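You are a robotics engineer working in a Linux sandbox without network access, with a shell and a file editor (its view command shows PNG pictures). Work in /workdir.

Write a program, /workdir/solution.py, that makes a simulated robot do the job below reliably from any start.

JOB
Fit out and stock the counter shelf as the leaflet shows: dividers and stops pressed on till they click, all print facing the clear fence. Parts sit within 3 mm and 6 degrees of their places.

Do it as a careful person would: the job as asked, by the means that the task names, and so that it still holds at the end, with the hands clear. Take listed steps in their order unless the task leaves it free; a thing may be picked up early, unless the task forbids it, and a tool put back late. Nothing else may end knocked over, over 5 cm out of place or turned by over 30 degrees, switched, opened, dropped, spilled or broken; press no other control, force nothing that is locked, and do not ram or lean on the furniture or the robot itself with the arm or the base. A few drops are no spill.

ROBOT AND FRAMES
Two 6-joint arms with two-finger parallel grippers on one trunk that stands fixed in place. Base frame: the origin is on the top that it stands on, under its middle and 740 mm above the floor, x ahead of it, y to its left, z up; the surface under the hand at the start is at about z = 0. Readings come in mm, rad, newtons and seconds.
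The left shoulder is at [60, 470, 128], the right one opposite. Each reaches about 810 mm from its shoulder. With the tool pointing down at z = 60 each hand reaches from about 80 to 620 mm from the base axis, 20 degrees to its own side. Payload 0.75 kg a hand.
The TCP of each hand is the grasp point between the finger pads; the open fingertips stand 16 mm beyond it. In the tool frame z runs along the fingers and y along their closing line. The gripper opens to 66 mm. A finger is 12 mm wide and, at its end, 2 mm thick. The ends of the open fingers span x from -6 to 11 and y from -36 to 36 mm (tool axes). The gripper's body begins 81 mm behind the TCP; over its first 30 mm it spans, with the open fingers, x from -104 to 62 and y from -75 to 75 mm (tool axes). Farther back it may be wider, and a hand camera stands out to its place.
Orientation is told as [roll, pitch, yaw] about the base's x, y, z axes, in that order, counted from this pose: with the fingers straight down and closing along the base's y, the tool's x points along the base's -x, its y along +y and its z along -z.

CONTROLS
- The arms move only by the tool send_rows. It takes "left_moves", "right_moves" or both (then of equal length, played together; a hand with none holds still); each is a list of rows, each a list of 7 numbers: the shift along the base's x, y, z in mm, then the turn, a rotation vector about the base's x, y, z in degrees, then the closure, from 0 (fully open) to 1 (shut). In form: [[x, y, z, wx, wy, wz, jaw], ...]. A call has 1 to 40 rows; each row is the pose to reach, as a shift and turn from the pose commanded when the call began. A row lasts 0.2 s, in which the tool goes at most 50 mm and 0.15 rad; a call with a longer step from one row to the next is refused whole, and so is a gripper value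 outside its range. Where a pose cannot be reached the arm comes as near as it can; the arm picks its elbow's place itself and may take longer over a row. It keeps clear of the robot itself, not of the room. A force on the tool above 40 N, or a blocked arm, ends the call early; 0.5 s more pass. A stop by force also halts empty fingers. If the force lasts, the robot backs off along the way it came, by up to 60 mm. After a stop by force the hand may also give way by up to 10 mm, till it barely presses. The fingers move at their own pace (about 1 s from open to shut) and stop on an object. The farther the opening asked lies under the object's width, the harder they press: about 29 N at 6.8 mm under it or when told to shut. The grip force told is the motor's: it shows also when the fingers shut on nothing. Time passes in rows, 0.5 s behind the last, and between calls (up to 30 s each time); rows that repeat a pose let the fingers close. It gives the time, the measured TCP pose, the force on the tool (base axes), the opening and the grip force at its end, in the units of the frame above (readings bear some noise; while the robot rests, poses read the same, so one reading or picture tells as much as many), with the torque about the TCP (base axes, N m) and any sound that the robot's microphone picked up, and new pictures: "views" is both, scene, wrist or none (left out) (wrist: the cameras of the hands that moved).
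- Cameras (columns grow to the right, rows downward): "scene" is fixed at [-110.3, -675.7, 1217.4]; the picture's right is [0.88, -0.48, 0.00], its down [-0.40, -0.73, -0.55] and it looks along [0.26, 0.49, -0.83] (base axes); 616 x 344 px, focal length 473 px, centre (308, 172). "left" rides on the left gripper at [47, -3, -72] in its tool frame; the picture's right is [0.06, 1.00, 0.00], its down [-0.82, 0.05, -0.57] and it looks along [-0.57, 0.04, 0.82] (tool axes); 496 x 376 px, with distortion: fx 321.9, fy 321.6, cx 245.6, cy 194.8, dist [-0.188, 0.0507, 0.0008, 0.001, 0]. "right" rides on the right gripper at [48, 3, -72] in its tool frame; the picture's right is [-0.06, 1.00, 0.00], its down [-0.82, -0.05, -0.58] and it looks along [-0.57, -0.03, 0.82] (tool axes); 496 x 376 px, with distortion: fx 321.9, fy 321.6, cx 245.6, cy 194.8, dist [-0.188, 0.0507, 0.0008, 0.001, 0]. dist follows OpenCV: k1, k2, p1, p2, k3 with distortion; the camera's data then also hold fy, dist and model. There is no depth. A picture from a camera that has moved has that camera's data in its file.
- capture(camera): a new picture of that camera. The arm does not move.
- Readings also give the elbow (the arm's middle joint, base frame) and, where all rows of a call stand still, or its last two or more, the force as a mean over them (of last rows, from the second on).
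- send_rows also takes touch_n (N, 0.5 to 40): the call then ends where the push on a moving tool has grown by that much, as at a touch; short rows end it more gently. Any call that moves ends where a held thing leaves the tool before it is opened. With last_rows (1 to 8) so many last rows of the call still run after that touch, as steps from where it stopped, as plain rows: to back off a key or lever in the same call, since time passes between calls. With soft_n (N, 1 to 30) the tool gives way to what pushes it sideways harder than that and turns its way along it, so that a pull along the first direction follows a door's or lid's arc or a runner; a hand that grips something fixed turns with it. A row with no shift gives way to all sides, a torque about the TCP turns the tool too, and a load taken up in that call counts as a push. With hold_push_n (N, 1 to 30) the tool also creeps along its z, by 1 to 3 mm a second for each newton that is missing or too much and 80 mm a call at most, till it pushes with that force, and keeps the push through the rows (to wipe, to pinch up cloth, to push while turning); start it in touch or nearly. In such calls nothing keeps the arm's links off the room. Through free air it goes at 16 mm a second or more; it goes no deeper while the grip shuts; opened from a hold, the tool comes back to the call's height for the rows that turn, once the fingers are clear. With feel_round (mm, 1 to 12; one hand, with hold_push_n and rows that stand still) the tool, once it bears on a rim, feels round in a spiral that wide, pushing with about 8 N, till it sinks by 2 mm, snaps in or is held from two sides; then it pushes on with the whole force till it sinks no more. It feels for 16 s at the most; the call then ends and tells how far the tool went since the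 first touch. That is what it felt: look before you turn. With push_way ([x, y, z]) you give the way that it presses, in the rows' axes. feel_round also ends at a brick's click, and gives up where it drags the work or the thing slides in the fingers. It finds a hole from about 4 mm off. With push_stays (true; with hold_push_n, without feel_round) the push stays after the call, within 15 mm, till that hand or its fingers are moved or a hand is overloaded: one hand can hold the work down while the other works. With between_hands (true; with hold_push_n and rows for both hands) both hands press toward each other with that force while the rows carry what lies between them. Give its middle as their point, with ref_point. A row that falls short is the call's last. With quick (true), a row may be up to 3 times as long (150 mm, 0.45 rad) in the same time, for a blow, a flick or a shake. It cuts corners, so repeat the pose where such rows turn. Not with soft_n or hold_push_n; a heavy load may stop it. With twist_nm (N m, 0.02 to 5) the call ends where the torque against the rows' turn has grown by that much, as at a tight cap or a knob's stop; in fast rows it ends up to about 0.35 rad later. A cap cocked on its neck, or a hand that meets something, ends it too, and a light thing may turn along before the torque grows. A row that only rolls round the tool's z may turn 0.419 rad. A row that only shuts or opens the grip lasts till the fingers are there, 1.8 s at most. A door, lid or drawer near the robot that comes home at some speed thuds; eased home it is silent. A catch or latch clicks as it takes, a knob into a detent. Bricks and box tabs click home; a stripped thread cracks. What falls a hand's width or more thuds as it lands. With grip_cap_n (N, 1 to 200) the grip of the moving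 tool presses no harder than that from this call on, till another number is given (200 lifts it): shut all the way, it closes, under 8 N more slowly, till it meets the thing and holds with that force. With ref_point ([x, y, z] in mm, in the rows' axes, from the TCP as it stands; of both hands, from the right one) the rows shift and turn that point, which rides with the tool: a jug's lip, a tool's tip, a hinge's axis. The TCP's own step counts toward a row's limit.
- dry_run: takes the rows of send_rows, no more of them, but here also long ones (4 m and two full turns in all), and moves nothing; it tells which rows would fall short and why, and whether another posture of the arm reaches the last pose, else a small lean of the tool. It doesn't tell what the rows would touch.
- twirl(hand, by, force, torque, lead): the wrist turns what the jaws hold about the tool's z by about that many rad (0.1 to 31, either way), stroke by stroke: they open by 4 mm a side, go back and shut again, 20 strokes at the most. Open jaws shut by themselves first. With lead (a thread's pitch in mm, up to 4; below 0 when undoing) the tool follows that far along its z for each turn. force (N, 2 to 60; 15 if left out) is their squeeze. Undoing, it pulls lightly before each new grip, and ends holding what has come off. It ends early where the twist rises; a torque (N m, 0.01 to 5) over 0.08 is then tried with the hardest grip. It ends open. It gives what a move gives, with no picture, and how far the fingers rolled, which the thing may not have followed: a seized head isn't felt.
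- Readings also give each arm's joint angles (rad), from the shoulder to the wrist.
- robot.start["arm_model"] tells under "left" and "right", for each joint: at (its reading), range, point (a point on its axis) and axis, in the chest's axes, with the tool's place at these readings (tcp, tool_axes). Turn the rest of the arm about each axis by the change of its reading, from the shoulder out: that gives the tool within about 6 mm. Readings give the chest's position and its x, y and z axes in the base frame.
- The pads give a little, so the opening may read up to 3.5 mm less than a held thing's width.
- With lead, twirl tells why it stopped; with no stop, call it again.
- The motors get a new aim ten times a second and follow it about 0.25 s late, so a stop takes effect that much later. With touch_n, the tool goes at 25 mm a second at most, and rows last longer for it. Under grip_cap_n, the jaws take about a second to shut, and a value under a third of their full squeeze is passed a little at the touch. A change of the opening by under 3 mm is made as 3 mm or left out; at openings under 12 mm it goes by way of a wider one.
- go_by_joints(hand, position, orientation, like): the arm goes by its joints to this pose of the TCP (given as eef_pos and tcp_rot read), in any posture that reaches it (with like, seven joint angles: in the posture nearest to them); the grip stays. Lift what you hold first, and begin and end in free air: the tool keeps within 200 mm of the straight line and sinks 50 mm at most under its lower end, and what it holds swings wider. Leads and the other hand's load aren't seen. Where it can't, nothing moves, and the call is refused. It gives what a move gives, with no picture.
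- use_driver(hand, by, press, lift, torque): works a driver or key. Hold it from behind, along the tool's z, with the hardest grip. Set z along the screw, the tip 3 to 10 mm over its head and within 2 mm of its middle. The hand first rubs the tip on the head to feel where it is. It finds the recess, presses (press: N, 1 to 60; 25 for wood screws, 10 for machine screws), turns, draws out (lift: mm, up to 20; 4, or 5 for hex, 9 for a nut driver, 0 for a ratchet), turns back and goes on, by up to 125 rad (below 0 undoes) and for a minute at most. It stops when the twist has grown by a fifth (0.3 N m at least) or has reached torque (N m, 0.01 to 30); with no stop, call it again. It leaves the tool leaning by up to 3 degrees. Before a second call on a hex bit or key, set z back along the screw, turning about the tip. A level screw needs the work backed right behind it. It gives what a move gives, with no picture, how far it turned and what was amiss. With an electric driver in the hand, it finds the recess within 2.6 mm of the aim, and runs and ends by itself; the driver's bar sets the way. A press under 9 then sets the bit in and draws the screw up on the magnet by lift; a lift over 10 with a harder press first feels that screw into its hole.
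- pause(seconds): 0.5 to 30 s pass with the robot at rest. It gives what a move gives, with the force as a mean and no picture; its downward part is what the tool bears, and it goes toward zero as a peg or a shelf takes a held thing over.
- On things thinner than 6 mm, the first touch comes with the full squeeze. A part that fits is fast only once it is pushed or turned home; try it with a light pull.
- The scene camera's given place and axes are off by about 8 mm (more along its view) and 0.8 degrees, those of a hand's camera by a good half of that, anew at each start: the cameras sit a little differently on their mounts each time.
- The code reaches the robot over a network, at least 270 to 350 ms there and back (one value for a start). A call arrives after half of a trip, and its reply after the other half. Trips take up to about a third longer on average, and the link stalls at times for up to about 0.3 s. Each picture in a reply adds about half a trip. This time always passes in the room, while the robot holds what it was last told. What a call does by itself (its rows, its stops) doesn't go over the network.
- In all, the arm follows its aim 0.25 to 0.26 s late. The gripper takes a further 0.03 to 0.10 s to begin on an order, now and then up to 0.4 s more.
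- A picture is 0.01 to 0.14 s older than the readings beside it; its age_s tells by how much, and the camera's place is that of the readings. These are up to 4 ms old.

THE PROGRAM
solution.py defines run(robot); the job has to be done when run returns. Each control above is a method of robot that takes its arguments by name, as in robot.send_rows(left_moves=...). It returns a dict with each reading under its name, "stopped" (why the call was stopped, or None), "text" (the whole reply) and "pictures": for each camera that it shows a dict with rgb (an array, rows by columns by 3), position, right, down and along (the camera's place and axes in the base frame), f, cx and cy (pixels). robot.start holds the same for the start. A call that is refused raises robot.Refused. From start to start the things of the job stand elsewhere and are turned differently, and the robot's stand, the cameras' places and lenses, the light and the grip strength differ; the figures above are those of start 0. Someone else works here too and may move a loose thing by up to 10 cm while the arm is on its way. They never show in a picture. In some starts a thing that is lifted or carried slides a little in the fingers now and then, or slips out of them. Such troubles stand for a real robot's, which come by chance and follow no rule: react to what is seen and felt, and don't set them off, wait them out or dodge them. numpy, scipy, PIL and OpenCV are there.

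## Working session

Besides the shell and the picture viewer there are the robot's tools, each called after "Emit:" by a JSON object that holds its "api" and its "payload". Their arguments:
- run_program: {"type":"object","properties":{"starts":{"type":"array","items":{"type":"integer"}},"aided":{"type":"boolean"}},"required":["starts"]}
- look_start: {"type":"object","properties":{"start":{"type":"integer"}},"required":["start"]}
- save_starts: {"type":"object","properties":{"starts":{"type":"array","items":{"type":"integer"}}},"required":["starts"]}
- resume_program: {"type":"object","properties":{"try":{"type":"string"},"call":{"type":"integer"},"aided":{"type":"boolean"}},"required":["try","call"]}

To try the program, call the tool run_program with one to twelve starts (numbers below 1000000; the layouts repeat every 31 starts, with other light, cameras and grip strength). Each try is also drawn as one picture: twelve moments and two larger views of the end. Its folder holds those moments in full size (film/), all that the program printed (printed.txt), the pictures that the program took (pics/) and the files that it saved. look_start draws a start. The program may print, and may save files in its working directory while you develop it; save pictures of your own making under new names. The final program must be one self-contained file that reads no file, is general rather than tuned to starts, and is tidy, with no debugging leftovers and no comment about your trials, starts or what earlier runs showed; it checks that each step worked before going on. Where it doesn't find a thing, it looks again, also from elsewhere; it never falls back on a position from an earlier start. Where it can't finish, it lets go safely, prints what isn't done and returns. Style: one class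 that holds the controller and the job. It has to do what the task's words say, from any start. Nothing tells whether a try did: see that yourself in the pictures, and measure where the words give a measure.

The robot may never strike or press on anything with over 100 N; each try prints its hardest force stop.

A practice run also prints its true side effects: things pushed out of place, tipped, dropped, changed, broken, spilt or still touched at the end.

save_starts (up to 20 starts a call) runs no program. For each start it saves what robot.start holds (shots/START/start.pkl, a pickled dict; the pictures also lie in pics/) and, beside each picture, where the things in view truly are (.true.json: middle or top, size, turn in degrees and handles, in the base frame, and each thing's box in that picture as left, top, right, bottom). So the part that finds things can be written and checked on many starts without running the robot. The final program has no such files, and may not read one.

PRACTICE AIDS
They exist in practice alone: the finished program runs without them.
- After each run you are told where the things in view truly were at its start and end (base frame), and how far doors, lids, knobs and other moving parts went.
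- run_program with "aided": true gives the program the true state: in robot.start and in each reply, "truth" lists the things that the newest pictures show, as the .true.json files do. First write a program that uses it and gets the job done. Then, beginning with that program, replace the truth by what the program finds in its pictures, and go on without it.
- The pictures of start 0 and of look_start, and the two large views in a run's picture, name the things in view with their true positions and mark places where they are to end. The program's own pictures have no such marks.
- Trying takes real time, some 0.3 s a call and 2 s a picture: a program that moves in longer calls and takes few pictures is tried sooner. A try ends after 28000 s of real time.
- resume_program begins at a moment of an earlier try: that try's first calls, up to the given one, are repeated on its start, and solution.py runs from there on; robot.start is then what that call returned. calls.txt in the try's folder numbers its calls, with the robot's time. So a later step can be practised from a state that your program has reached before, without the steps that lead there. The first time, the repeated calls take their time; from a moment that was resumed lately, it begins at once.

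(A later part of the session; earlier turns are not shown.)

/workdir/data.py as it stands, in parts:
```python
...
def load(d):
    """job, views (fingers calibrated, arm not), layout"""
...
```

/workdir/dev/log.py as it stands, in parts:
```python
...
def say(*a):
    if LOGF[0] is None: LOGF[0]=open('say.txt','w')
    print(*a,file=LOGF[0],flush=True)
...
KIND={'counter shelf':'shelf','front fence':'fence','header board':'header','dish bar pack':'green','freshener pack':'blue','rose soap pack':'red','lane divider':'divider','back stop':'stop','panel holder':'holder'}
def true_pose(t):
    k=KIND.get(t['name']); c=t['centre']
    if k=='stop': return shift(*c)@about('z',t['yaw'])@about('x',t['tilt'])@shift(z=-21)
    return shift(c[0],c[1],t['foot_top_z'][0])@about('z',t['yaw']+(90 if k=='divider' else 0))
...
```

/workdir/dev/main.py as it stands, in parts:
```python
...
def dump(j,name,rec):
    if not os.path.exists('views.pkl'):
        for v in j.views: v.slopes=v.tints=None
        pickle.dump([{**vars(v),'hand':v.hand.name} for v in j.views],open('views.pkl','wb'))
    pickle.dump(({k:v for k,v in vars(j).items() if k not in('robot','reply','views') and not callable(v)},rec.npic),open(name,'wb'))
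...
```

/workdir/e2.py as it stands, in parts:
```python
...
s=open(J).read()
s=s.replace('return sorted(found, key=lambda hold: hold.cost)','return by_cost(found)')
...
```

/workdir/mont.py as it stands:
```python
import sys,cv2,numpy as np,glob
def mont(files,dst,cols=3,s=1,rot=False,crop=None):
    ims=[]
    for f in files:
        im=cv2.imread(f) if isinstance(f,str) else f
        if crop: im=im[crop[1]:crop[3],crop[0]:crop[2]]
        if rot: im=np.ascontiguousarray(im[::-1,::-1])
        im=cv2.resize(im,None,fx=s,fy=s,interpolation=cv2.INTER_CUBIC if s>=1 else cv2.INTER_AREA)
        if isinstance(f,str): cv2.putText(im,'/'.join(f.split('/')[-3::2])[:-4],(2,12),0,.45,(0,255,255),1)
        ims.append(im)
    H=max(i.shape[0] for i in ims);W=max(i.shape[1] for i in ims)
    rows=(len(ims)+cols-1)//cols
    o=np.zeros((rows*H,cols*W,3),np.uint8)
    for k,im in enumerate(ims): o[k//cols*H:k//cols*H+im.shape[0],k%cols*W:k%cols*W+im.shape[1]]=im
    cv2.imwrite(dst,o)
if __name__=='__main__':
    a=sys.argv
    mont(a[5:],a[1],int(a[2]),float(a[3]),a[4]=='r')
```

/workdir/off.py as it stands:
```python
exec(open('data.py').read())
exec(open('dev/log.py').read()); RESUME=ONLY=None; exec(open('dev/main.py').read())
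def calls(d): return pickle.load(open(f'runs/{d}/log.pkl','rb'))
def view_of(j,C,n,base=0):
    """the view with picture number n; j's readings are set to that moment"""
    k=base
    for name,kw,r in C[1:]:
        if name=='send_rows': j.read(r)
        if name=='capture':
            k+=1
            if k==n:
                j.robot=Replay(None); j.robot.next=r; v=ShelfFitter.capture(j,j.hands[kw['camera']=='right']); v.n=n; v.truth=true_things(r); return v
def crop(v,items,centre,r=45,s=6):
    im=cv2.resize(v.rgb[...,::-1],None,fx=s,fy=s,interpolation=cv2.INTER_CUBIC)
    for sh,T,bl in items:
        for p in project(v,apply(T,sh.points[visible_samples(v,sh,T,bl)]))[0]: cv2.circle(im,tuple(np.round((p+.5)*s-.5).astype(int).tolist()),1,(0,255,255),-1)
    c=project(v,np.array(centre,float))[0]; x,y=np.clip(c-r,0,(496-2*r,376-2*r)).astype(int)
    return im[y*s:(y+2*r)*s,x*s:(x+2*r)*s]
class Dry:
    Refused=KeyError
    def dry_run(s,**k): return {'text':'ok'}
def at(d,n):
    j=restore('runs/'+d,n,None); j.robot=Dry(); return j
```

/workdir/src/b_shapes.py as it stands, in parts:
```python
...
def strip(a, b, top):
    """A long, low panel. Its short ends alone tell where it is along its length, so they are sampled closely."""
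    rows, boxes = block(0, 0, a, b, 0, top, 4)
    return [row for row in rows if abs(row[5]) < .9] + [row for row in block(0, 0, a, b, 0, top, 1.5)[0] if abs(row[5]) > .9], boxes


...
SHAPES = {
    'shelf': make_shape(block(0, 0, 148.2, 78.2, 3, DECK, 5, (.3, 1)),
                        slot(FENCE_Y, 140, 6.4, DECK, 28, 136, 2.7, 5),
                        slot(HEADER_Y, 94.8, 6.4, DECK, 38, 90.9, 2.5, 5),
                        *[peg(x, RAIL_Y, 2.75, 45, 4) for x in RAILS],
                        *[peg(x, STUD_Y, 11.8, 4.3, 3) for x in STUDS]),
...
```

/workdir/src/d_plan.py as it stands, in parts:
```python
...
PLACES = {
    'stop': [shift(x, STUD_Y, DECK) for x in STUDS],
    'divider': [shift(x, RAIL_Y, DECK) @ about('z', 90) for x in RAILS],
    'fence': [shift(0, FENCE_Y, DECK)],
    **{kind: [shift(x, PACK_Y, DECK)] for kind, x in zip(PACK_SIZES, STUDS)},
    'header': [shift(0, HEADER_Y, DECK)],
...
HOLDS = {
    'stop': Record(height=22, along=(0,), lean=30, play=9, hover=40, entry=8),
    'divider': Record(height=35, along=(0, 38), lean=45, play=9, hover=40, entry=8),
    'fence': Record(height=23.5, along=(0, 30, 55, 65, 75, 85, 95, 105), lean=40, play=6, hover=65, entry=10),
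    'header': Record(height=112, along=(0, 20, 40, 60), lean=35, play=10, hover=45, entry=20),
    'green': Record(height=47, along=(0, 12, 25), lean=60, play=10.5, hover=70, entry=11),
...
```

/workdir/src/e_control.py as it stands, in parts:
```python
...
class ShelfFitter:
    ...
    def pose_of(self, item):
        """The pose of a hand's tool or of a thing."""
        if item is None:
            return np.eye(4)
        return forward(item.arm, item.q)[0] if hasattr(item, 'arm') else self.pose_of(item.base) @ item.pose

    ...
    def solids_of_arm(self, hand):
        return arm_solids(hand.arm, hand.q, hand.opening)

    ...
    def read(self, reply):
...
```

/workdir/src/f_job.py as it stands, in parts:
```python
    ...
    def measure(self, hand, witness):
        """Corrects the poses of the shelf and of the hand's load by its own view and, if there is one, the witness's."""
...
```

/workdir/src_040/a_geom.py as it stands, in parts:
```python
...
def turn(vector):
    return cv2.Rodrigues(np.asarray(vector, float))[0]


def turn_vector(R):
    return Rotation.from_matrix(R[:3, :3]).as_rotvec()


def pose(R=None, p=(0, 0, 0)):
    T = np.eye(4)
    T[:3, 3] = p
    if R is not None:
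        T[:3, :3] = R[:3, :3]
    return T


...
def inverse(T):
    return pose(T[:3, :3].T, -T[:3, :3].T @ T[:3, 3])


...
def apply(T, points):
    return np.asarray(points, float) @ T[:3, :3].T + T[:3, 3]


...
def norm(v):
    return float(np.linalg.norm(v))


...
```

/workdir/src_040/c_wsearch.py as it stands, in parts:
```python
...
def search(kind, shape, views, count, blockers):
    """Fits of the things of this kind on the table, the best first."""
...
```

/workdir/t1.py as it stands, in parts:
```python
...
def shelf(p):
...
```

```bash
cd /workdir; cat data.py; cat > q5.py <<'E'
# collects (state, own, witness, truth) for each measure with a witness
import re,glob,sys
from off import *
out=[]
for d in sorted(glob.glob('runs/04[45]*')):
    C=calls(d[5:]); kind=None
    for l in open(d+'/say.txt'):
        if m:=re.match(r'== (\w+)',l): kind=m[1]
        if m:=re.search(r'refit \w+ v(\d+)',l): own=int(m[1])
        if (m:=re.search(r'measure view(\d+) ',l)) and kind in ('header','fence','divider','stop'):
            w=int(m[1]); own=w+1
            if not os.path.exists(f'{d}/m{own}.pkl'): print('none',d,own); continue
            st,npic=pickle.load(open(f'{d}/m{own}.pkl','rb'))
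            j=ShelfFitter.__new__(ShelfFitter); vars(j).update(st); j.views=[]
            qs=[(h.q.copy(),h.opening) for h in j.hands]
            W=view_of(j,C,w); O=view_of(j,C,own)
            j.robot=None; j.reply=None
            out.append((d[5:],kind,j,O,W))
pickle.dump(out,open('meas.pkl','wb')); print(len(out))
E
python3 q5.py
```

```text
import pickle,glob,os,numpy as np,build,time,sys
from mont import mont
exec(build.source())
np.set_printoptions(precision=1,suppress=True,linewidth=200)
KIND={'counter shelf':'shelf','front fence':'fence','header board':'header','dish bar pack':'green','freshener pack':'blue','rose soap pack':'red','lane divider':'divider','back stop':'stop','panel holder':'holder','counter shelf leaflet':'leaflet','offer sign leaflet':'leaflet'}
def true_things(r):
    t=r.get('truth') or []
    return t if isinstance(t,list) else t['things']
def true_pose(t):
    k=KIND.get(t['name']); c=t['centre']
    if k=='stop': return shift(*c)@about('z',t['yaw'])@about('x',t['tilt'])@shift(z=-21)
    return shift(c[0],c[1],t['foot_top_z'][0])@about('z',t['yaw']+(90 if k=='divider' else 0))
def layout(C):
    out=[]
    for n,k,r in C:
        for t in true_things(r):
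            if not any(o['name']==t['name'] and norm(np.array(o['centre'])-t['centre'])<5 for o in out): out.append(t)
    return out
class Replay:
    def __init__(s,start): s.start=start; s.next=None
    def capture(s,camera): return s.next
def load(d):
    """job, views (fingers calibrated, arm not), layout"""
    C=pickle.load(open(d+'/log.pkl','rb')); rp=Replay(C[0][2]); j=ShelfFitter(rp); V=[]; done=set()
    for n,k,r in C[1:]:
        if n=='send_rows': j.read(r)
        if n=='capture':
            h=j.hands[k['camera']]; rp.next=r
            if h.name not in done: done.add(h.name); assert j.find_fingers(h)
            else: V.append(j.capture(h))
    return j,V,layout(C)
def draw(im,view,kind,T,col=(0,255,255),s=1):
    sh=SHAPES[kind]; i=visible_samples(view,sh,T,[])
    for p in project(view,apply(T,sh.points[i]))[0]: cv2.circle(im,tuple(np.round((p+.5)*s-.5).astype(int).tolist()),0,col,-1)
    return im
def bgr(view,s=1): return cv2.resize(view.rgb[...,::-1],None,fx=s,fy=s,interpolation=cv2.INTER_CUBIC) if s!=1 else view.rgb[...,::-1].copy()
SURVEYS=sorted(glob.glob('runs/011_start*'))
def load_cal(d):
    j,V,L=load(d); E,Ts=pickle.load(open(d+'/cal.pkl','rb'))
    for h,e in zip(j.hands.values(),E): h.errors=e; h.arm=corrected_arm(h,e)
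    for v in V: v.pose=forward(v.hand.arm,v.q)[0]@v.hand.camera
    T=true_pose([t for t in L if t['name']=='counter shelf'][0]); G=Ts@inverse(T)
    return j,V,[Record(kind=KIND.get(t['name'],t['name']),pose=G@true_pose(t),t=t) for t in L],Ts
214
```

```bash
cd /workdir; cat > q6.py <<'E'
import sys,copy
from off import *
np.set_printoptions(precision=1,suppress=True,formatter={'float':lambda x:f'{x:5.1f}'})
if len(sys.argv)>2: exec(open(sys.argv[2]).read())
M=pickle.load(open('meas.pkl','rb')); E=[]
def true_rel(v,kind,near):
    S=[t for t in v.truth if t['name']=='counter shelf']; P=[t for t in v.truth if KIND.get(t['name'])==kind]
    if not S or not P: return None
    return min((apply(inverse(true_pose(S[0])),t['centre']) for t in P),key=lambda c:norm(c-near))
for d,kind,j,O,W in M:
    if kind!=sys.argv[1]: continue
    h=O.hand; j.capture=lambda hand:O; th=h.held; mid=SHAPES[kind].middle
    W.others=j.solids_of_arm(h)
    def est(): return apply(inverse(j.shelf.pose)@j.pose_of(th),mid)
    e0=est(); t=true_rel(O,kind,e0)
    if t is None: continue
    j.measure(h,W); e1=est(); rel=inverse(j.shelf.pose)@j.pose_of(th)
    eye=apply(inverse(j.shelf.pose),W.pose[:3,3]); oe=apply(inverse(j.shelf.pose),O.pose[:3,3])
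    E.append(e1-t)
    if len(sys.argv)<3: print(d,W.n,'before',e0-t,'after',e1-t,'rot',np.degrees(turn_vector(rel)),'z',int(e1[2]),'eye',eye.round().astype(int),oe.round().astype(int))
E=np.array(E); print('median',np.median(E,0),'mad',1.48*np.median(np.abs(E-np.median(E,0)),0),'rms',np.sqrt((E**2).mean(0)),'big',(np.abs(E[:,:2]).max(1)>2.5).sum(),len(E))
E
python3 q6.py header
```

```text
044_start21 150 before [  0.2   2.5  -0.3] after [  0.9   2.5  -0.4] rot [ -0.6   0.1  -0.1] z 114 eye [-128 -132  227] [-36  66 249]
044_start21 152 before [  1.6   2.4  -0.7] after [  0.9   2.1  -0.7] rot [ -0.2  -0.0  -0.2] z 111 eye [-131 -131  227] [-38  68 246]
044_start21 154 before [  0.7   1.6  -0.7] after [  0.7   1.4  -0.9] rot [ -0.3   0.0  -0.0] z 85 eye [-131 -131  227] [-39  66 219]
044_start22 164 before [ -0.7   0.4   1.3] after [ -0.7  -0.3   0.2] rot [  0.0   0.1  -0.5] z 113 eye [-264  196  169] [-47  67 246]
044_start22 166 before [  0.1   0.5   0.7] after [ -1.3   0.7   0.7] rot [ -0.0   0.5   0.0] z 85 eye [-265  196  167] [-46  71 219]
044_start23 141 before [ -1.8   1.4   1.2] after [ -1.1   0.9   0.5] rot [ -0.0   0.2  -0.7] z 112 eye [-124  213  156] [ -2  73 245]
044_start23 143 before [ -0.3   1.1   0.4] after [ -0.5   1.0   0.9] rot [ -0.0   0.3   0.0] z 86 eye [-125  212  158] [ -4  71 219]
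044_start24 166 before [  0.0   0.8   0.5] after [ -1.4   1.2   0.3] rot [  0.0  -0.1  -0.7] z 112 eye [-250  210  161] [-35  76 233]
044_start24 168 before [ -0.0   0.6   0.5] after [ -0.0   0.4   0.5] rot [  0.3   0.9   0.5] z 112 eye [-250  212  161] [-33  73 233]
044_start24 170 before [ -0.3   0.6   0.5] after [ -0.7   0.8   0.7] rot [ -0.3  -0.1   0.1] z 86 eye [-250  212  160] [-36  76 207]
044_start25 149 before [  0.9   1.7  -0.3] after [  0.9   2.0  -0.7] rot [  0.5  -0.1  -0.5] z 114 eye [-155 -114  231] [-47  73 247]
044_start25 151 before [  2.6   1.7  -0.5] after [  0.7   0.8  -0.0] rot [ -0.2   0.9   0.1] z 113 eye [-157 -115  232] [-48  72 247]
044_start25 153 before [ -0.2   0.5  -0.1] after [  0.5   1.2   0.1] rot [  0.7  -0.0   0.1] z 86 eye [-157 -115  233] [-47  72 217]
044_start26 151 before [ -0.8   0.8   1.1] after [ -0.2   1.2   1.3] rot [ -0.0  -0.1  -0.7] z 115 eye [-95 334 166] [-38  71 238]
044_start26 153 before [  0.1   0.7   0.7] after [  0.4   0.7   1.4] rot [  0.7   0.5   0.2] z 87 eye [-94 334 169] [-40  69 210]
044_start27 144 before [  1.1   0.9   0.3] after [  1.6   1.5  -0.1] rot [  0.1   0.0  -0.3] z 112 eye [-153 -116  232] [-48  72 253]
044_start27 146 before [  8.1   2.9  -1.8] after [  2.3   1.9  -1.2] rot [ -0.3   7.0  -0.1] z 94 eye [-154 -117  234] [-47  71 234]
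044_start27 148 before [  3.3  -0.0  -0.5] after [  1.1   0.0  -0.4] rot [  0.7   1.1   1.0] z 105 eye [-154 -117  234] [-62  65 238]
044_start27 150 before [  2.2   0.4  -0.5] after [  1.9   0.5  -0.7] rot [  0.3   0.1  -0.2] z 85 eye [-154 -117  234] [-58  71 217]
044_start28 148 before [ -2.3  -0.0  -0.3] after [ -0.2   0.9   1.3] rot [  1.1   0.1  -0.4] z 115 eye [113 407 250] [ 13  63 267]
044_start28 150 before [  0.5   0.6   1.8] after [  0.3   1.2   1.9] rot [ -0.1  -0.3   0.1] z 109 eye [114 408 249] [ 10  67 262]
044_start28 152 before [ -0.5   1.4   1.4] after [  0.0   0.9   1.2] rot [ -0.2  -0.7   0.3] z 110 eye [113 408 250] [ 10  66 262]
044_start28 154 before [  0.3   0.5   2.4] after [ -0.0   1.4   2.4] rot [ -0.3   1.1  -0.2] z 114 eye [115 408 250] [ 11  68 266]
044_start28 156 before [ -0.1   2.5   2.0] after [  0.4   1.7   2.3] rot [  0.4  -0.2   0.1] z 115 eye [115 407 250] [  8  66 267]
044_start28 158 before [  0.0   0.4   1.8] after [ -0.1   1.1   0.3] rot [  1.3  -0.3   0.1] z 86 eye [116 409 244] [ 10  65 239]
045_start47 146 before [ -0.8   0.1   0.4] after [ -0.1  -0.3   0.1] rot [ -1.7   0.1  -0.1] z 114 eye [-133 -133  226] [-48  70 250]
045_start47 148 before [  0.6   0.5  -0.5] after [  0.2   1.6  -0.5] rot [  0.4   0.7  -0.4] z 111 eye [-133 -131  227] [-49  71 248]
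045_start47 150 before [  0.1   0.6  -0.3] after [  0.3  -0.3   0.1] rot [  0.2  -0.0  -0.1] z 86 eye [-133 -130  228] [-51  69 220]
045_start60 161 before [  0.8   1.3  -0.3] after [  1.6   2.9  -1.1] rot [  1.0   0.1  -0.2] z 114 eye [-150 -261  254] [ 62  70 258]
045_start60 163 before [  1.7   3.6  -2.2] after [  2.3   3.5  -1.8] rot [  0.1  -0.6   0.1] z 110 eye [-149 -262  255] [ 61  74 254]
045_start60 165 before [  0.6   2.7   0.5] after [  1.4   1.9  -0.9] rot [ -0.3  -2.0  -0.2] z 107 eye [-149 -262  255] [ 59  75 252]
045_start60 167 before [ -0.6  -1.4   1.7] after [  1.2   0.2  -1.0] rot [  0.6   0.1   0.3] z 103 eye [-150 -262  255] [ 61  68 245]
045_start60 169 before [  1.0   3.5  -1.8] after [  1.1   0.6  -1.2] rot [ -2.7  -1.5   0.7] z 102 eye [-149 -262  255] [ 69  74 246]
045_start60 171 before [  0.9   0.5  -1.4] after [  1.5   1.0  -2.3] rot [  0.4  -0.0   0.1] z 83 eye [-149 -262  255] [ 69  72 226]
045_start61 159 before [  0.7   0.7  -0.3] after [  0.3   0.6  -0.4] rot [ -0.2  -0.1   0.0] z 112 eye [-109 -144  223] [-39  71 240]
045_start61 161 before [  0.2   0.4  -0.6] after [  0.4   0.8  -0.8] rot [  0.0   0.1  -0.0] z 85 eye [-108 -142  225] [-38  71 212]
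045_start62 141 before [ -0.7  -0.4   1.8] after [  5.1  -2.2  -0.2] rot [ -1.7   0.4  -1.0] z 112 eye [-254  -73  165] [-40  69 250]
045_start62 143 before [  6.0  -2.1  -0.4] after [  5.8  -1.8   0.0] rot [  0.0  -0.2   0.1] z 110 eye [-256  -73  163] [-48  62 246]
045_start62 145 before [  3.5   3.1  -0.5] after [ -6.3   3.2  -2.0] rot [  1.0  11.1  -0.6] z 103 eye [-256  -79  160] [-43  70 241]
045_start62 147 before [  4.6  -1.6  -3.4] after [  4.5  -2.1  -1.5] rot [  0.7  -0.1   0.1] z 104 eye [-255  -74  161] [-61  61 231]
045_start62 149 before [  2.1  -2.4  -1.8] after [  4.4  -2.0  -0.1] rot [  1.1   0.1   0.5] z 104 eye [-255  -75  162] [-64  58 233]
045_start62 151 before [  5.0  -2.1  -0.2] after [  4.0  -3.1  -0.8] rot [ -0.4  -0.7  -0.2] z 106 eye [-255  -75  161] [-57  62 233]
045_start62 153 before [  4.4  -2.4  -0.2] after [  5.8  -1.5  -0.3] rot [ -0.1  -0.6   0.0] z 108 eye [-255  -75  161] [-57  62 236]
045_start62 155 before [  5.8  -2.0  -1.1] after [  5.1  -1.9   0.5] rot [  0.4  -0.1  -0.2] z 113 eye [-256  -76  161] [-60  62 240]
045_start62 160 before [ -0.1   0.5   0.8] after [  0.1  -0.0  -0.4] rot [ -0.5   0.0  -0.0] z 113 eye [-248  211  159] [-55  65 240]
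045_start62 162 before [  4.9  -0.6  -0.8] after [ -0.5  -0.3  -0.1] rot [  0.2   6.9  -0.0] z 95 eye [-248  213  159] [-53  64 222]
045_start62 164 before [ -0.9  -0.2   0.1] after [ -0.9  -0.1   0.5] rot [  0.6  -0.4   0.4] z 110 eye [-248  213  160] [-64  63 229]
045_start62 166 before [  0.1  -0.5   0.5] after [  0.1  -0.4   0.7] rot [  0.3   0.7   0.2] z 86 eye [-249  214  159] [-63  63 205]
045_start62 175 before [  2.1   1.8  -0.9] after [ -0.6   0.8   0.4] rot [ -0.9   0.0  -0.1] z 115 eye [-245  212  160] [ 17  70 264]
045_start62 177 before [ -0.7  -0.0  -0.3] after [ -1.1   0.4  -0.4] rot [  0.3   0.2   0.2] z 112 eye [-245  214  160] [ 20  68 262]
045_start62 179 before [  0.1   0.9   0.2] after [ -1.3   0.9  -0.1] rot [  0.1   1.0  -0.1] z 86 eye [-245  214  159] [ 20  69 236]
045_start70 146 before [  6.7   1.1  -0.7] after [ -0.9  -0.0   0.5] rot [ -0.5  -0.4  -1.4] z 116 eye [-252  217  160] [-53  74 259]
045_start70 148 before [ -7.8   1.3  -0.1] after [ -5.9   1.5  -0.3] rot [  0.3  -6.0  -0.0] z 95 eye [-250  218  161] [-47  71 239]
045_start70 150 before [ -6.8   0.7   0.2] after [ -1.6   0.3   1.1] rot [  0.0  -1.8  -0.1] z 108 eye [-251  218  161] [-31  71 255]
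045_start70 152 before [ -0.7   0.9   1.7] after [ -1.3   1.0   1.5] rot [  0.1   0.6   0.0] z 87 eye [-251  219  160] [-34  71 235]
045_start71 155 before [  0.3   0.8  -0.5] after [ -1.2   0.7  -0.0] rot [ -0.2  -0.0  -0.2] z 114 eye [-252  211  158] [-34  69 243]
045_start71 157 before [ -0.6  -0.2   0.2] after [ -4.6   2.1  -0.4] rot [  0.3   0.1  -0.4] z 112 eye [-252  211  158] [-31  72 240]
045_start71 159 before [ -4.7   7.8  -1.1] after [ -7.2   4.3  -0.2] rot [ -2.8   1.9   0.1] z 104 eye [-252  212  158] [-24  75 232]
045_start71 161 before [ -6.4  -0.1  -2.2] after [ -0.0  -0.3   0.2] rot [  2.6  -1.1   0.4] z 106 eye [-251  212  157] [-30  60 230]
045_start71 163 before [ -2.7   0.4  -0.5] after [ -0.6   0.3   0.5] rot [  0.7  -0.1  -0.6] z 105 eye [-251  213  156] [-39  68 232]
045_start71 165 before [ -0.7  -1.1   0.7] after [ -0.3   0.5   0.3] rot [  1.5  -0.1   0.3] z 105 eye [-251  213  155] [-34  65 231]
045_start71 167 before [  0.3   0.4  -0.0] after [ -0.5   0.5   0.7] rot [ -0.1  -0.3   0.1] z 85 eye [-251  212  156] [-32  69 211]
045_start74 165 before [  0.1   0.9  -0.7] after [ -0.1   0.7  -0.2] rot [  0.4  -0.6  -0.4] z 116 eye [  46 -164  229] [-69  60 267]
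045_start74 167 before [ -0.2   0.7  -1.3] after [  0.3   0.7  -0.2] rot [  0.3  -0.7  -0.9] z 112 eye [  45 -165  229] [-70  59 263]
045_start74 169 before [  3.0   1.1   3.9] after [  0.3   0.5   0.3] rot [ -0.6  -0.0  -0.0] z 105 eye [  45 -165  228] [-64  59 255]
045_start74 171 before [ -0.7   1.1  -1.4] after [ -0.2   1.6   0.2] rot [  0.3  -0.1  -0.2] z 105 eye [  45 -165  228] [-73  65 256]
045_start74 173 before [ -0.6   0.8  -0.2] after [  0.4   1.6   1.3] rot [  1.3   0.1   0.4] z 86 eye [  45 -165  227] [-68  62 235]
median [  0.1   0.8  -0.0] mad [  1.2   1.0   0.7] rms [  2.4   1.5   0.9] big 14 67
```

```bash
cd /workdir; cat > q7.py <<'E'
import re,glob,sys
from off import *
np.set_printoptions(precision=1,suppress=True,formatter={'float':lambda x:f'{x:5.1f}'})
V=r'\[([^\]]*)\]'; f=lambda s:np.array(s.split(),float)
for K in ('header','fence'):
  B=[];G=[]
  for d in sorted(sum([glob.glob(f'runs/{a}*') for a in sys.argv[1:]],[])):
    kind=None; L=open(d+'/say.txt').readlines()
    for i,l in enumerate(L):
        if m:=re.match(r'== (\w+)',l): kind=m[1]
        if kind!=K: continue
        if 'push_home' in l and 'True' in l:
            m=re.search(r'measure view(\d+) '+V+' '+V,L[i-1]); R=turn(np.radians(f(m[3]))); c=f(m[2])
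            B.append(c-R@SHAPES[K].middle+R@[0,0,HOLDS[K].entry/2]-PLACES[K][0][:3,3])
        if re.search(r'enter\(.*\] 0\)',l):
            k=max(k for k in range(i) if L[k].strip().startswith('settle')); m=re.search(V+r' yaw (\S+)',L[k+1]); p=f(m[1]); G.append((*p,float(m[2]),'True' in l,i-k-2))
  B=np.array(B); print(K,'seated: mean',B.mean(0),'sd',B.std(0),len(B))
  for g in sorted(G,key=lambda g:g[1]): print('   ',np.array(g[:4]),g[4:])
E
python3 q7.py 044 045
```

```text
header seated: mean [  0.2   0.5  10.6] sd [  1.1   0.8   0.9] 16
    [ -1.6  -1.6  20.5  -0.1] (True, 3)
    [  0.8  -1.6  20.0  -0.1] (False, 3)
    [  1.0  -1.1  19.7  -0.1] (False, 3)
    [ -2.7  -1.1  19.1   0.1] (False, 3)
    [ -3.3  -0.8  18.2  -0.1] (False, 3)
    [ -3.0  -0.4  18.8   0.1] (True, 2)
    [ -0.5  -0.3  14.6  -0.0] (True, 0)
    [ -1.5  -0.2  19.6   0.4] (False, 3)
    [ -0.8  -0.1  19.1   0.1] (True, 1)
    [ -2.1   0.1  21.1   0.3] (True, 2)
    [ -0.8   0.2  16.1   0.0] (True, 0)
    [ -0.2   0.2  20.0   0.2] (False, 3)
    [ -0.5   0.7  19.7   0.1] (False, 3)
    [ -1.9   0.9  19.3  -0.3] (False, 3)
    [  0.6   1.1  19.5  -0.2] (True, 2)
    [ -1.7   1.5  18.4  -0.0] (False, 3)
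    [  0.2   1.5  22.0  -0.1] (False, 3)
    [  1.3   1.6  12.6  -0.1] (True, 0)
    [  1.3   1.7  16.6  -0.3] (True, 1)
    [  0.8   1.9  21.9   0.1] (False, 3)
    [  1.0   3.5  21.1   0.0] (False, 3)
fence seated: mean [ -0.2   0.2   5.0] sd [  0.7   0.7   0.9] 15
    [ -0.4  -1.1   5.2   0.2] (True, 0)
    [  0.3  -0.4   5.8  -0.1] (True, 0)
    [ -2.3  -0.2   9.2   0.4] (True, 1)
    [  1.0  -0.1   6.1   0.0] (True, 0)
    [ -2.1   0.3   9.5  -0.0] (True, 2)
    [ -2.8   0.3  13.0   0.1] (True, 3)
    [ -0.7   0.3   6.6  -0.1] (True, 1)
    [ -0.7   0.5   9.5   0.1] (True, 2)
    [ -0.5   0.6   6.2  -0.0] (True, 0)
    [  3.7   0.8   9.6   0.1] (True, 3)
    [ -0.5   1.0   5.3   0.2] (True, 0)
    [  1.3   1.4   8.6  -0.0] (True, 2)
    [ -1.7   2.0  10.8  -0.1] (True, 2)
    [  0.8   3.4   9.8  -0.2] (False, 3)
    [ -0.4   4.0  10.9  -0.1] (True, 3)
```

```bash
cd /workdir && ls && wc -l src/*.py && cat mk.sh build.py && cat src/a_geom.py src/b_shapes.py
```

```text
acc.py
base.py
build.py
bundle.py
data.py
dev
dig.sh
dry_d.pkl
e1.py
e2.py
e3.py
e4.py
e5.py
e6.py
e7.py
e8.py
e9.py
ed.py
faces.pkl
h1.py
h2.py
meas.pkl
mk.sh
mont.py
o0.txt
o1.txt
off.py
p1.pkl
p1.py
p2.pkl
panels.pkl
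pf.pkl
pf2.pkl
pics
q1.py
q2.py
q3.py
q4.py
q5.py
q6.py
q7.py
runs
shelf_fit.py
shelfposes.pkl
shots
solution.py
src
src_027
src_034
src_035
src_040
start0
t1.py
t10.py
t11.py
t12.py
t13.py
t14.py
t15.py
t16.py
t17.py
t18.py
t19.py
t2.py
t20.py
t21.py
t22.py
t3.py
t4.py
t5.py
t6.py
t7.py
t8.py
t9.py
tr.py
track.pkl
u1.py
u2.py
u3.py
u4.py
u5.py
v
var1.py
view.py
vis.py
vis0.py
w1.py
w2.py
w3.py
w4.py
w5.py
x1.py
x2.py
x3.py
x4.py
x5.py
y1.py
y2.py
y3.py
y4.py
z1.py
z2.py
z3.py
z4.py
z5.py
z6.py
z7.py
z8.py
   239 src/a_geom.py
   155 src/b_shapes.py
   185 src/c_vision.py
   205 src/c_wsearch.py
   130 src/c_xhunt.py
   188 src/d_paths.py
   261 src/d_plan.py
   390 src/e_control.py
   524 src/f_job.py
  2277 total
#!/bin/bash
# mk.sh [RESUME tuple] [ONLY tuple]
cd /workdir; echo "RESUME=${1:-None}; ONLY=${2:-None}" > dev/opt.py; python3 build.py dev/log.py dev/opt.py dev/main.py $3
"""build.py [dev file ...]: src/*.py (+ dev files) -> solution.py"""
import sys,glob
def source(): return ''.join(open(f).read() for f in sorted(glob.glob('/workdir/src/*.py')))
if __name__=='__main__':
    s=source()+''.join('\n\n'+open(f).read() for f in sys.argv[1:])
    compile(s,'solution.py','exec'); open('/workdir/solution.py','w').write(s); print(len(s.splitlines()),'lines')
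"""Fits out and stocks the counter shelf as its leaflet shows.

Lengths are in mm, angles in rad unless they are named degrees; a pose is a 4 x 4 matrix.
"""
import itertools
from types import SimpleNamespace as Record

import cv2
import numpy as np
from scipy.optimize import least_squares
from scipy.spatial.transform import Rotation

HANDS = ('left', 'right')
SIDE = {'left': 1.0, 'right': -1.0}


# ---------------------------------------------------------------- poses

def turn(vector):
    return cv2.Rodrigues(np.asarray(vector, float))[0]


def turn_vector(R):
    return Rotation.from_matrix(R[:3, :3]).as_rotvec()


def pose(R=None, p=(0, 0, 0)):
    T = np.eye(4)
    T[:3, 3] = p
    if R is not None:
        T[:3, :3] = R[:3, :3]
    return T


def shift(x=0.0, y=0.0, z=0.0):
    return pose(None, (x, y, z))


def about(axis, degrees):
    return pose(turn(np.eye(3)['xyz'.index(axis)] * np.radians(degrees)))


def on_table(x, y, degrees):
    return shift(x, y) @ about('z', degrees)


def inverse(T):
    return pose(T[:3, :3].T, -T[:3, :3].T @ T[:3, 3])


def rigid(T):
    return pose(turn(turn_vector(T)), T[:3, 3])


def apply(T, points):
    return np.asarray(points, float) @ T[:3, :3].T + T[:3, 3]


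def from_twist(d):
    return pose(turn(d[3:]), d[:3])


def difference(A, B):
    """Shift and turn, in the base's axes, that lead from pose B to pose A."""
    return np.r_[A[:3, 3] - B[:3, 3], turn_vector(A[:3, :3] @ B[:3, :3].T)]


def moved(T, d):
    return pose(turn(d[3:]) @ T[:3, :3], T[:3, 3] + d[:3])


def heading(T):
    return np.degrees(np.arctan2(T[1, 0], T[0, 0]))


def levelled(T):
    return on_table(*T[:2, 3], heading(T))


def norm(v):
    return float(np.linalg.norm(v))


def unit(v):
    return v / norm(v)


def require(condition, trouble):
    if not condition:
        raise RuntimeError(trouble)


# ---------------------------------------------------------------- arms

JOINTS = [0, 1, 3, 4, 5, 6]
DOWN = about('y', 180)
DEAD_BAND = np.array([.004, .0105, .0045, .0015, .001, .0045])
STIFFNESS = np.array([90, 320, 280, 45, 98, 40.0])
TRIM = np.array([.015, .008, .012, .03, .03, .03])
POSE_WEIGHTS = np.array([1, 1, 1, 200, 200, 200.0])
FULL_OPENING = 66.0
TIP = np.array([3.7, 0.0, 15.4])
WIDEST_SWING = 1.333
TIGHT_FOLD = 2.4


def make_arm(model, chest):
    axes = np.array(model['axis'])[JOINTS]
    tool = Rotation.from_matrix(np.array(model['tool_axes']).T).as_matrix()
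    limits = np.array(model['range'])[JOINTS] + [.08, -.08]
    limits[0], limits[2, 0], limits[4, 0] = (-1.1, WIDEST_SWING), .55, .15
    return Record(zero=np.array(model['at'])[JOINTS], limits=limits,
                  points=np.array(model['point'])[JOINTS] + chest,
                  axes=axes / np.linalg.norm(axes, axis=1)[:, None],
                  tool=pose(tool, np.array(model['tcp']) + chest))


def forward(arm, q):
    """The tool's pose, its Jacobian and a point on each joint's axis."""
    R, p, axes, points = np.eye(3), np.zeros(3), [], []
    for axis, point, angle in zip(arm.axes, arm.points, q - arm.zero):
        axes.append(R @ axis)
        points.append(R @ point + p)
        R = R @ turn(axis * angle)
        p = points[-1] - R @ point
    T = pose(R, p) @ arm.tool
    axes, points = np.array(axes), np.array(points)
    return T, np.vstack([np.cross(axes, T[:3, 3] - points).T, axes.T]), points


def jacobian_at(arm, q, point):
    """The Jacobian of a point that is given in the tool's frame."""
    T, J, _ = forward(arm, q)
    return np.vstack([J[:3] + np.cross(J[3:].T, T[:3, :3] @ point).T, J[3:]])


def solve_joints(arm, T, q):
    """Joint angles near q that bring the tool to T, or None."""
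    before = np.inf
    for _ in range(40):
        now, J, _ = forward(arm, q)
        error = np.r_[T[:3, 3] - now[:3, 3], cv2.Rodrigues(T[:3, :3] @ now[:3, :3].T)[0][:, 0]] * POSE_WEIGHTS
        if norm(error) < .05:
            return q
        if abs(before - norm(error)) < .01 * norm(error):
            return None
        before, J = norm(error), J * POSE_WEIGHTS[:, None]
        step = np.linalg.solve(J.T @ J + 25 * np.eye(6), J.T @ error)
        q = np.clip(q + step * min(1, .5 / np.abs(step).max()), *arm.limits.T)
    return None


def natural_joints(arm, T):
    """The elbow-up posture with an untwisted forearm that brings the tool to T, or None."""
    wrist = T[:3, 3] - 200 * T[:3, 2] - arm.points[1]
    if not 170 < norm(wrist) < 606 or norm(wrist[:2]) < 140:
        return None
    bend = np.arccos(norm(wrist) / 606)
    q = np.array([np.arctan2(wrist[1], wrist[0]) * arm.axes[0, 2],
                  np.arccos(wrist[2] / norm(wrist)) - bend - .2, 2 * bend + .2, 0, 0, 0])
    q[4] = np.pi - q[1] - q[2]
    roll = forward(arm, q)[0][:3, :3].T @ T[:3, :3]
    q[5] = np.arctan2(roll[1, 0] - roll[0, 1], roll[0, 0] + roll[1, 1]) * (arm.axes[5] @ arm.tool[:3, 2])
    q = solve_joints(arm, T, np.clip(q, *arm.limits.T))
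    return q if q is not None and abs(q[3]) < 1.45 else None


# ---------------------------------------------------------------- solids
# A solid is a box, held as the matrix that maps the cube from -1 to 1 onto it.

def solid(T, low, high):
    low, high = np.array(low, float), np.array(high, float)
    return T @ shift(*(low + high) / 2) @ np.diag([*(high - low) / 2, 1])


def box_parts(solids):
    """Middles, axes and half sizes."""
    solids = np.reshape(solids, (-1, 4, 4))
    half = np.linalg.norm(solids[:, :3, :3], axis=1)
    return solids[:, :3, 3], solids[:, :3, :3] / half[:, None], half


def clearance(these, those, enough=60.0):
    """The least gap between two sets of solids, by separating axes; negative where they overlap."""
    (p, A, a), (q, B, b) = box_parts(these), box_parts(those)
    way = np.abs(np.einsum('ijk,jkl->ijl', p[:, None] - q, B)) - b
    i, j = np.nonzero(way.max(2) - np.linalg.norm(a, axis=1)[:, None] < enough)
    if len(i) == 0:
        return enough
    A, a, b = A[i].transpose(0, 2, 1), a[i, :, None], b[j, None, :]
    R, t = A @ B[j], A @ (q[j] - p[i])[..., None]
    S, one, two = np.abs(R), [1, 2, 0], [2, 0, 1]
    own = np.abs(t) - a - (S * b).sum(2, keepdims=True)
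    other = np.abs((t * R).sum(1, keepdims=True)) - (S * a).sum(1, keepdims=True) - b
    crossed = (np.abs(t[:, two] * R[:, one] - t[:, one] * R[:, two]) - a[:, one] * S[:, two] - a[:, two] * S[:, one]
               - b[..., one] * S[..., two] - b[..., two] * S[..., one] - .01) / np.sqrt(np.maximum(1 - R * R, 1e-6))
    return min(enough, np.max([gaps.max((1, 2)) for gaps in (own, other, crossed)], 0).min())


def lowest(solids):
    solids = np.reshape(solids, (-1, 4, 4))
    return (solids[:, 2, 3] - np.abs(solids[:, 2, :3]).sum(1)).min()


def hidden(eye, points, solids, grow=0.0):
    """Which points the solids hide from the eye."""
    out = np.zeros(len(points), bool)
    for middle, axes, half in zip(*box_parts(solids)):
        origin = (eye - middle) @ axes
        way = (points - eye) @ axes
        way[np.abs(way) < 1e-9] = 1e-9
        a, b = (-half - grow - origin) / way, (half + grow - origin) / way
        enter, leave = np.minimum(a, b).max(1), np.maximum(a, b).min(1)
        out |= (enter < leave) & (enter < 1) & (leave > 0)
    return out


def finger_section(z, opening):
    """Span in x, and inner and outer y, of a finger at the tool's z."""
    back = min(TIP[2] - z, 68)
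    return -2 - .42 * back, 9.2 + .28 * back, opening / 2 + .05 * back, opening / 2 + 2 + .42 * back


GRIPPER_BODY = np.array([solid(np.eye(4), low, high) for low, high in (
    ((-30, -75, -99), (20, 75, -74)), ((-42, -60, -102), (28, 60, -92)), ((18, -13, -94), (63, 13, -66)),
    ((-118, -28, -138), (14, 28, -96)), ((-43, -43, -228), (43, 43, -135)))])


def finger_solids(opening):
    solids, levels = [], (TIP[2], 11, 5, -2, -12, -24, -38, -74)
    for z1, z0 in zip(levels, levels[1:]):
        x0, x1, _, outer = finger_section(z0, opening)
        inner = finger_section(z1, opening)[2]
        solids += [solid(np.eye(4), (x0, inner, z0), (x1, outer, z1)), solid(np.eye(4), (x0, -outer, z0), (x1, -inner, z1))]
    return np.array(solids)


def gripper_solids(opening):
    return np.concatenate([GRIPPER_BODY, finger_solids(opening)])


# ---------------------------------------------------------------- shapes
# A shape holds its boxes and samples of its edges. Each sample is a row: point, tangent, the
# normals of its two faces, the way to its brighter side (zero if unknown) and a weight.

UP = np.array([0, 0, 1.0])
NOWHERE = np.zeros(3)


def edge(a, b, normals, spacing, bright=NOWHERE, weight=1.0):
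    a, b = np.array(a, float), np.array(b, float)
    count = max(1, round(norm(b - a) / spacing))
    return [np.r_[a + (b - a) * (k + .5) / count, (b - a) / norm(b - a), normals[0], normals[1], bright, weight]
            for k in range(count)]


def rectangle(x, y, a, b, z):
    return [(x - a, y - b, z), (x + a, y - b, z), (x + a, y + b, z), (x - a, y + b, z)]


def loft(rings, spacing, weights=1.0, lit=None):
    """Edges of the convex solid through rings of corners; lit is its 'cap' or 'band' if that is bright."""
    rings = np.array(rings, float)
    count, corners = rings.shape[:2]
    weights = np.broadcast_to(weights, count)

    def normal(*face):
        v = np.cross(face, np.roll(face, -1, 0)).sum(0)
        return v / norm(v) * np.sign(v @ (np.mean(face, 0) - rings.mean((0, 1))))

    faces = [[normal(*rings[0])] * corners]
    faces += [[normal(a[k - 1], a[k], b[k], b[k - 1]) for k in range(corners)] for a, b in zip(rings, rings[1:])]
    faces += [[normal(*rings[-1])] * corners]
    rows = []
    for r, k in itertools.product(range(count), range(corners)):
        below, above, bright = faces[r][k], faces[r + 1][k], NOWHERE
        if lit == 'cap' and r == count - 1:
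            bright = -below * (1, 1, 0)
        if lit == 'band' and max(below[2], above[2]) > .7:
            bright = -below if r == 0 else -above
        rows += edge(rings[r, k - 1], rings[r, k], (below, above), spacing, bright, weights[r])
        if r < count - 1:
            beside = faces[r + 1][(k + 1) % corners]
            if above @ beside < .5 and norm(rings[r + 1, k] - rings[r, k]) > 2.7:
                rows += edge(rings[r, k], rings[r + 1, k], (above, beside), spacing, NOWHERE, weights[r])
    return rows


def block(x, y, a, b, z0, z1, spacing, weights=1.0):
    rows = loft([rectangle(x, y, a, b, z0), rectangle(x, y, a, b, z1)], spacing, weights)
    return rows, [((x - a, y - b, z0), (x + a, y + b, z1))]


def strip(a, b, top):
    """A long, low panel. Its short ends alone tell where it is along its length, so they are sampled closely."""
    rows, boxes = block(0, 0, a, b, 0, top, 4)
    return [row for row in rows if abs(row[5]) < .9] + [row for row in block(0, 0, a, b, 0, top, 1.5)[0] if abs(row[5]) > .9], boxes


def slot(y, a, b, z0, z1, inner_a, inner_b, spacing):
    rows, boxes = block(0, y, a, b, z0, z1, spacing, (.5, 1))
    rim = np.array(rectangle(0, y, inner_a, inner_b, z1))
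    for k in range(4):
        rows += edge(rim[k - 1], rim[k], (UP, UP), spacing, np.cross(rim[k] - rim[k - 1], UP))
    return rows, boxes


def peg(x, y, a, b, spacing):
    rings = [rectangle(x, y, a, b, DECK), rectangle(x, y, a, b, PEG_TOP - 2.4),
             rectangle(x, y, a - .9, b - .9, PEG_TOP)]
    return loft(rings, spacing, (.4, .6, 1), 'cap'), [((x - a, y - b, DECK), (x + a, y + b, PEG_TOP - 2.4))]


def blade(a, z0, z1, radius, spacing, lit=None):
    """An upright plate, 3 mm thick, with rounded upper corners."""
    arc = [(a - radius * (1 - np.cos(t)), z1 - radius * (1 - np.sin(t))) for t in np.linspace(0, np.pi / 2, 5)]
    outline = [(-a, z0), (a, z0)] + arc + [(-x, z) for x, z in arc[::-1]]
    rows = loft([[(x, y, z) for x, z in outline] for y in (-1.5, 1.5)], spacing, 1.0, lit)
    return rows, [((-a, -1.5, z0), (a, 1.5, z1 - radius)), ((-a + .6 * radius, -1.5, z0), (a - .6 * radius, 1.5, z1))]


def shape_from(rows, solids):
    corners = np.vstack([apply(box, [(-1, -1, -1), (1, 1, 1)]) for box in solids] or [rows[:, :3]])
    return Record(rows=rows, points=rows[:, :3], tangents=rows[:, 3:6], normals=(rows[:, 6:9], rows[:, 9:12]),
                  bright=rows[:, 12:15], weights=rows[:, 15], solids=np.array(solids),
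                  low=corners.min(0), high=corners.max(0), middle=(corners.min(0) + corners.max(0)) / 2)


def make_shape(*pieces):
    return shape_from(np.array([row for piece in pieces for row in piece[0]]),
                      [solid(np.eye(4), *box) for piece in pieces for box in piece[1]])


def joined(shape, part, T):
    """The shape with a part added at this pose."""
    vectors = part.rows[:, 3:15].reshape(-1, 4, 3) @ T[:3, :3].T
    rows = np.c_[apply(T, part.points), vectors.reshape(-1, 12), part.weights / 2]
    return shape_from(np.vstack([shape.rows, rows]), [*shape.solids, *T @ part.solids])


def finger_edges(opening):
    rows, back = [], (-UP, -UP)
    for side in (1, -1):
        far, near = np.array([[-1.9, side * (opening / 2 + .55), TIP[2]], [8.26, side * (opening / 2 + 1.5), TIP[2]]])
        outer, inner = np.array([5, side * 10.95, -25]), np.array([-12.55, side * 3.45, -35])
        rows += edge(near + .08 * outer, near + outer, back, 1.5, (1, 0, 0))
        rows += edge(far + .06 * inner, far + inner, back, 1.5, (0, -side, 0))
        rows += edge(far + (1.5, 0, 0), far + (9.5, 0, 0), back, 1.3, (0, -side, 0))
    return make_shape((rows, []))


# The shelf's frame: x along it, y from the fence back to the header, z up from the table.
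DECK, PEG_TOP = 18.0, 26.0
RAILS, RAIL_Y = (-133.5, -24.5, 44.5, 133.5), .3
STUDS, STUD_Y = (-79.0, 10.0, 89.0), 1.0
FENCE_Y, HEADER_Y, PACK_Y = -64.2, 66.7, -32.6
# The holder's frame: x along it, y from its fence to its header, z up from the table.
HOLDER_FLOOR, HOLDER_SLOTS = 8.0, 24.0
PACK_SIZES = {'green': (90, 45, 68), 'blue': (50, 45, 90), 'red': (70, 45, 75)}
PRINTED, CLICKING, PANELS = (*PACK_SIZES, 'header'), ('stop', 'divider'), ('fence', 'header')

SHAPES = {
    'shelf': make_shape(block(0, 0, 148.2, 78.2, 3, DECK, 5, (.3, 1)),
                        slot(FENCE_Y, 140, 6.4, DECK, 28, 136, 2.7, 5),
                        slot(HEADER_Y, 94.8, 6.4, DECK, 38, 90.9, 2.5, 5),
                        *[peg(x, RAIL_Y, 2.75, 45, 4) for x in RAILS],
                        *[peg(x, STUD_Y, 11.8, 4.3, 3) for x in STUDS]),
    'holder': make_shape(block(0, 0, 144.8, 37.3, 0, HOLDER_FLOOR, 5, (.4, 1)),
                         block(0, -HOLDER_SLOTS, 140.5, 7, HOLDER_FLOOR, 24.4, 5),
                         block(0, HOLDER_SLOTS, 95.5, 7, HOLDER_FLOOR, 24.4, 5)),
    'stop': make_shape(block(0, 0, 16, 8.2, 0, 11, 2), blade(16, 11, 42, 8, 2)),
    'divider': make_shape(block(0, 0, 48.9, 7, 0, 10.8, 3, .7), blade(54, 10.8, 55, 12.2, 3, 'band')),
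    'fence': make_shape(strip(135, 1.9, 34)),
    'header': make_shape(block(0, 0, 90, 2, 0, 135, 4)),
    **{kind: make_shape(block(0, 0, a / 2, b / 2, 0, c, 3, (.5, 1))) for kind, (a, b, c) in PACK_SIZES.items()},
}


def solids_of(kind, T):
    return list(T @ SHAPES[kind].solids)


def lying(kind, axis='x', degrees=90):
    """The pose, over the origin, in which a part lies once it has tipped that far; a foot props its blade up."""
    _, foot, top = SHAPES[kind].high
    slant = np.degrees(np.arctan((foot - 1.5) / (top - 11))) * (kind in CLICKING)
    T = about(axis, degrees + slant) @ shift(*-SHAPES[kind].middle)
    return shift(z=-lowest(solids_of(kind, T))) @ T


# The poses that look different in which a thing can rest on the table; it stands in the first.
RESTS = {'shelf': [np.eye(4)], 'holder': [np.eye(4)],
         **{kind: [np.eye(4), lying(kind)] for kind in (*CLICKING, *PANELS)},
         **{kind: [np.eye(4), lying(kind), lying(kind, 'y')] for kind in PACK_SIZES}}
```

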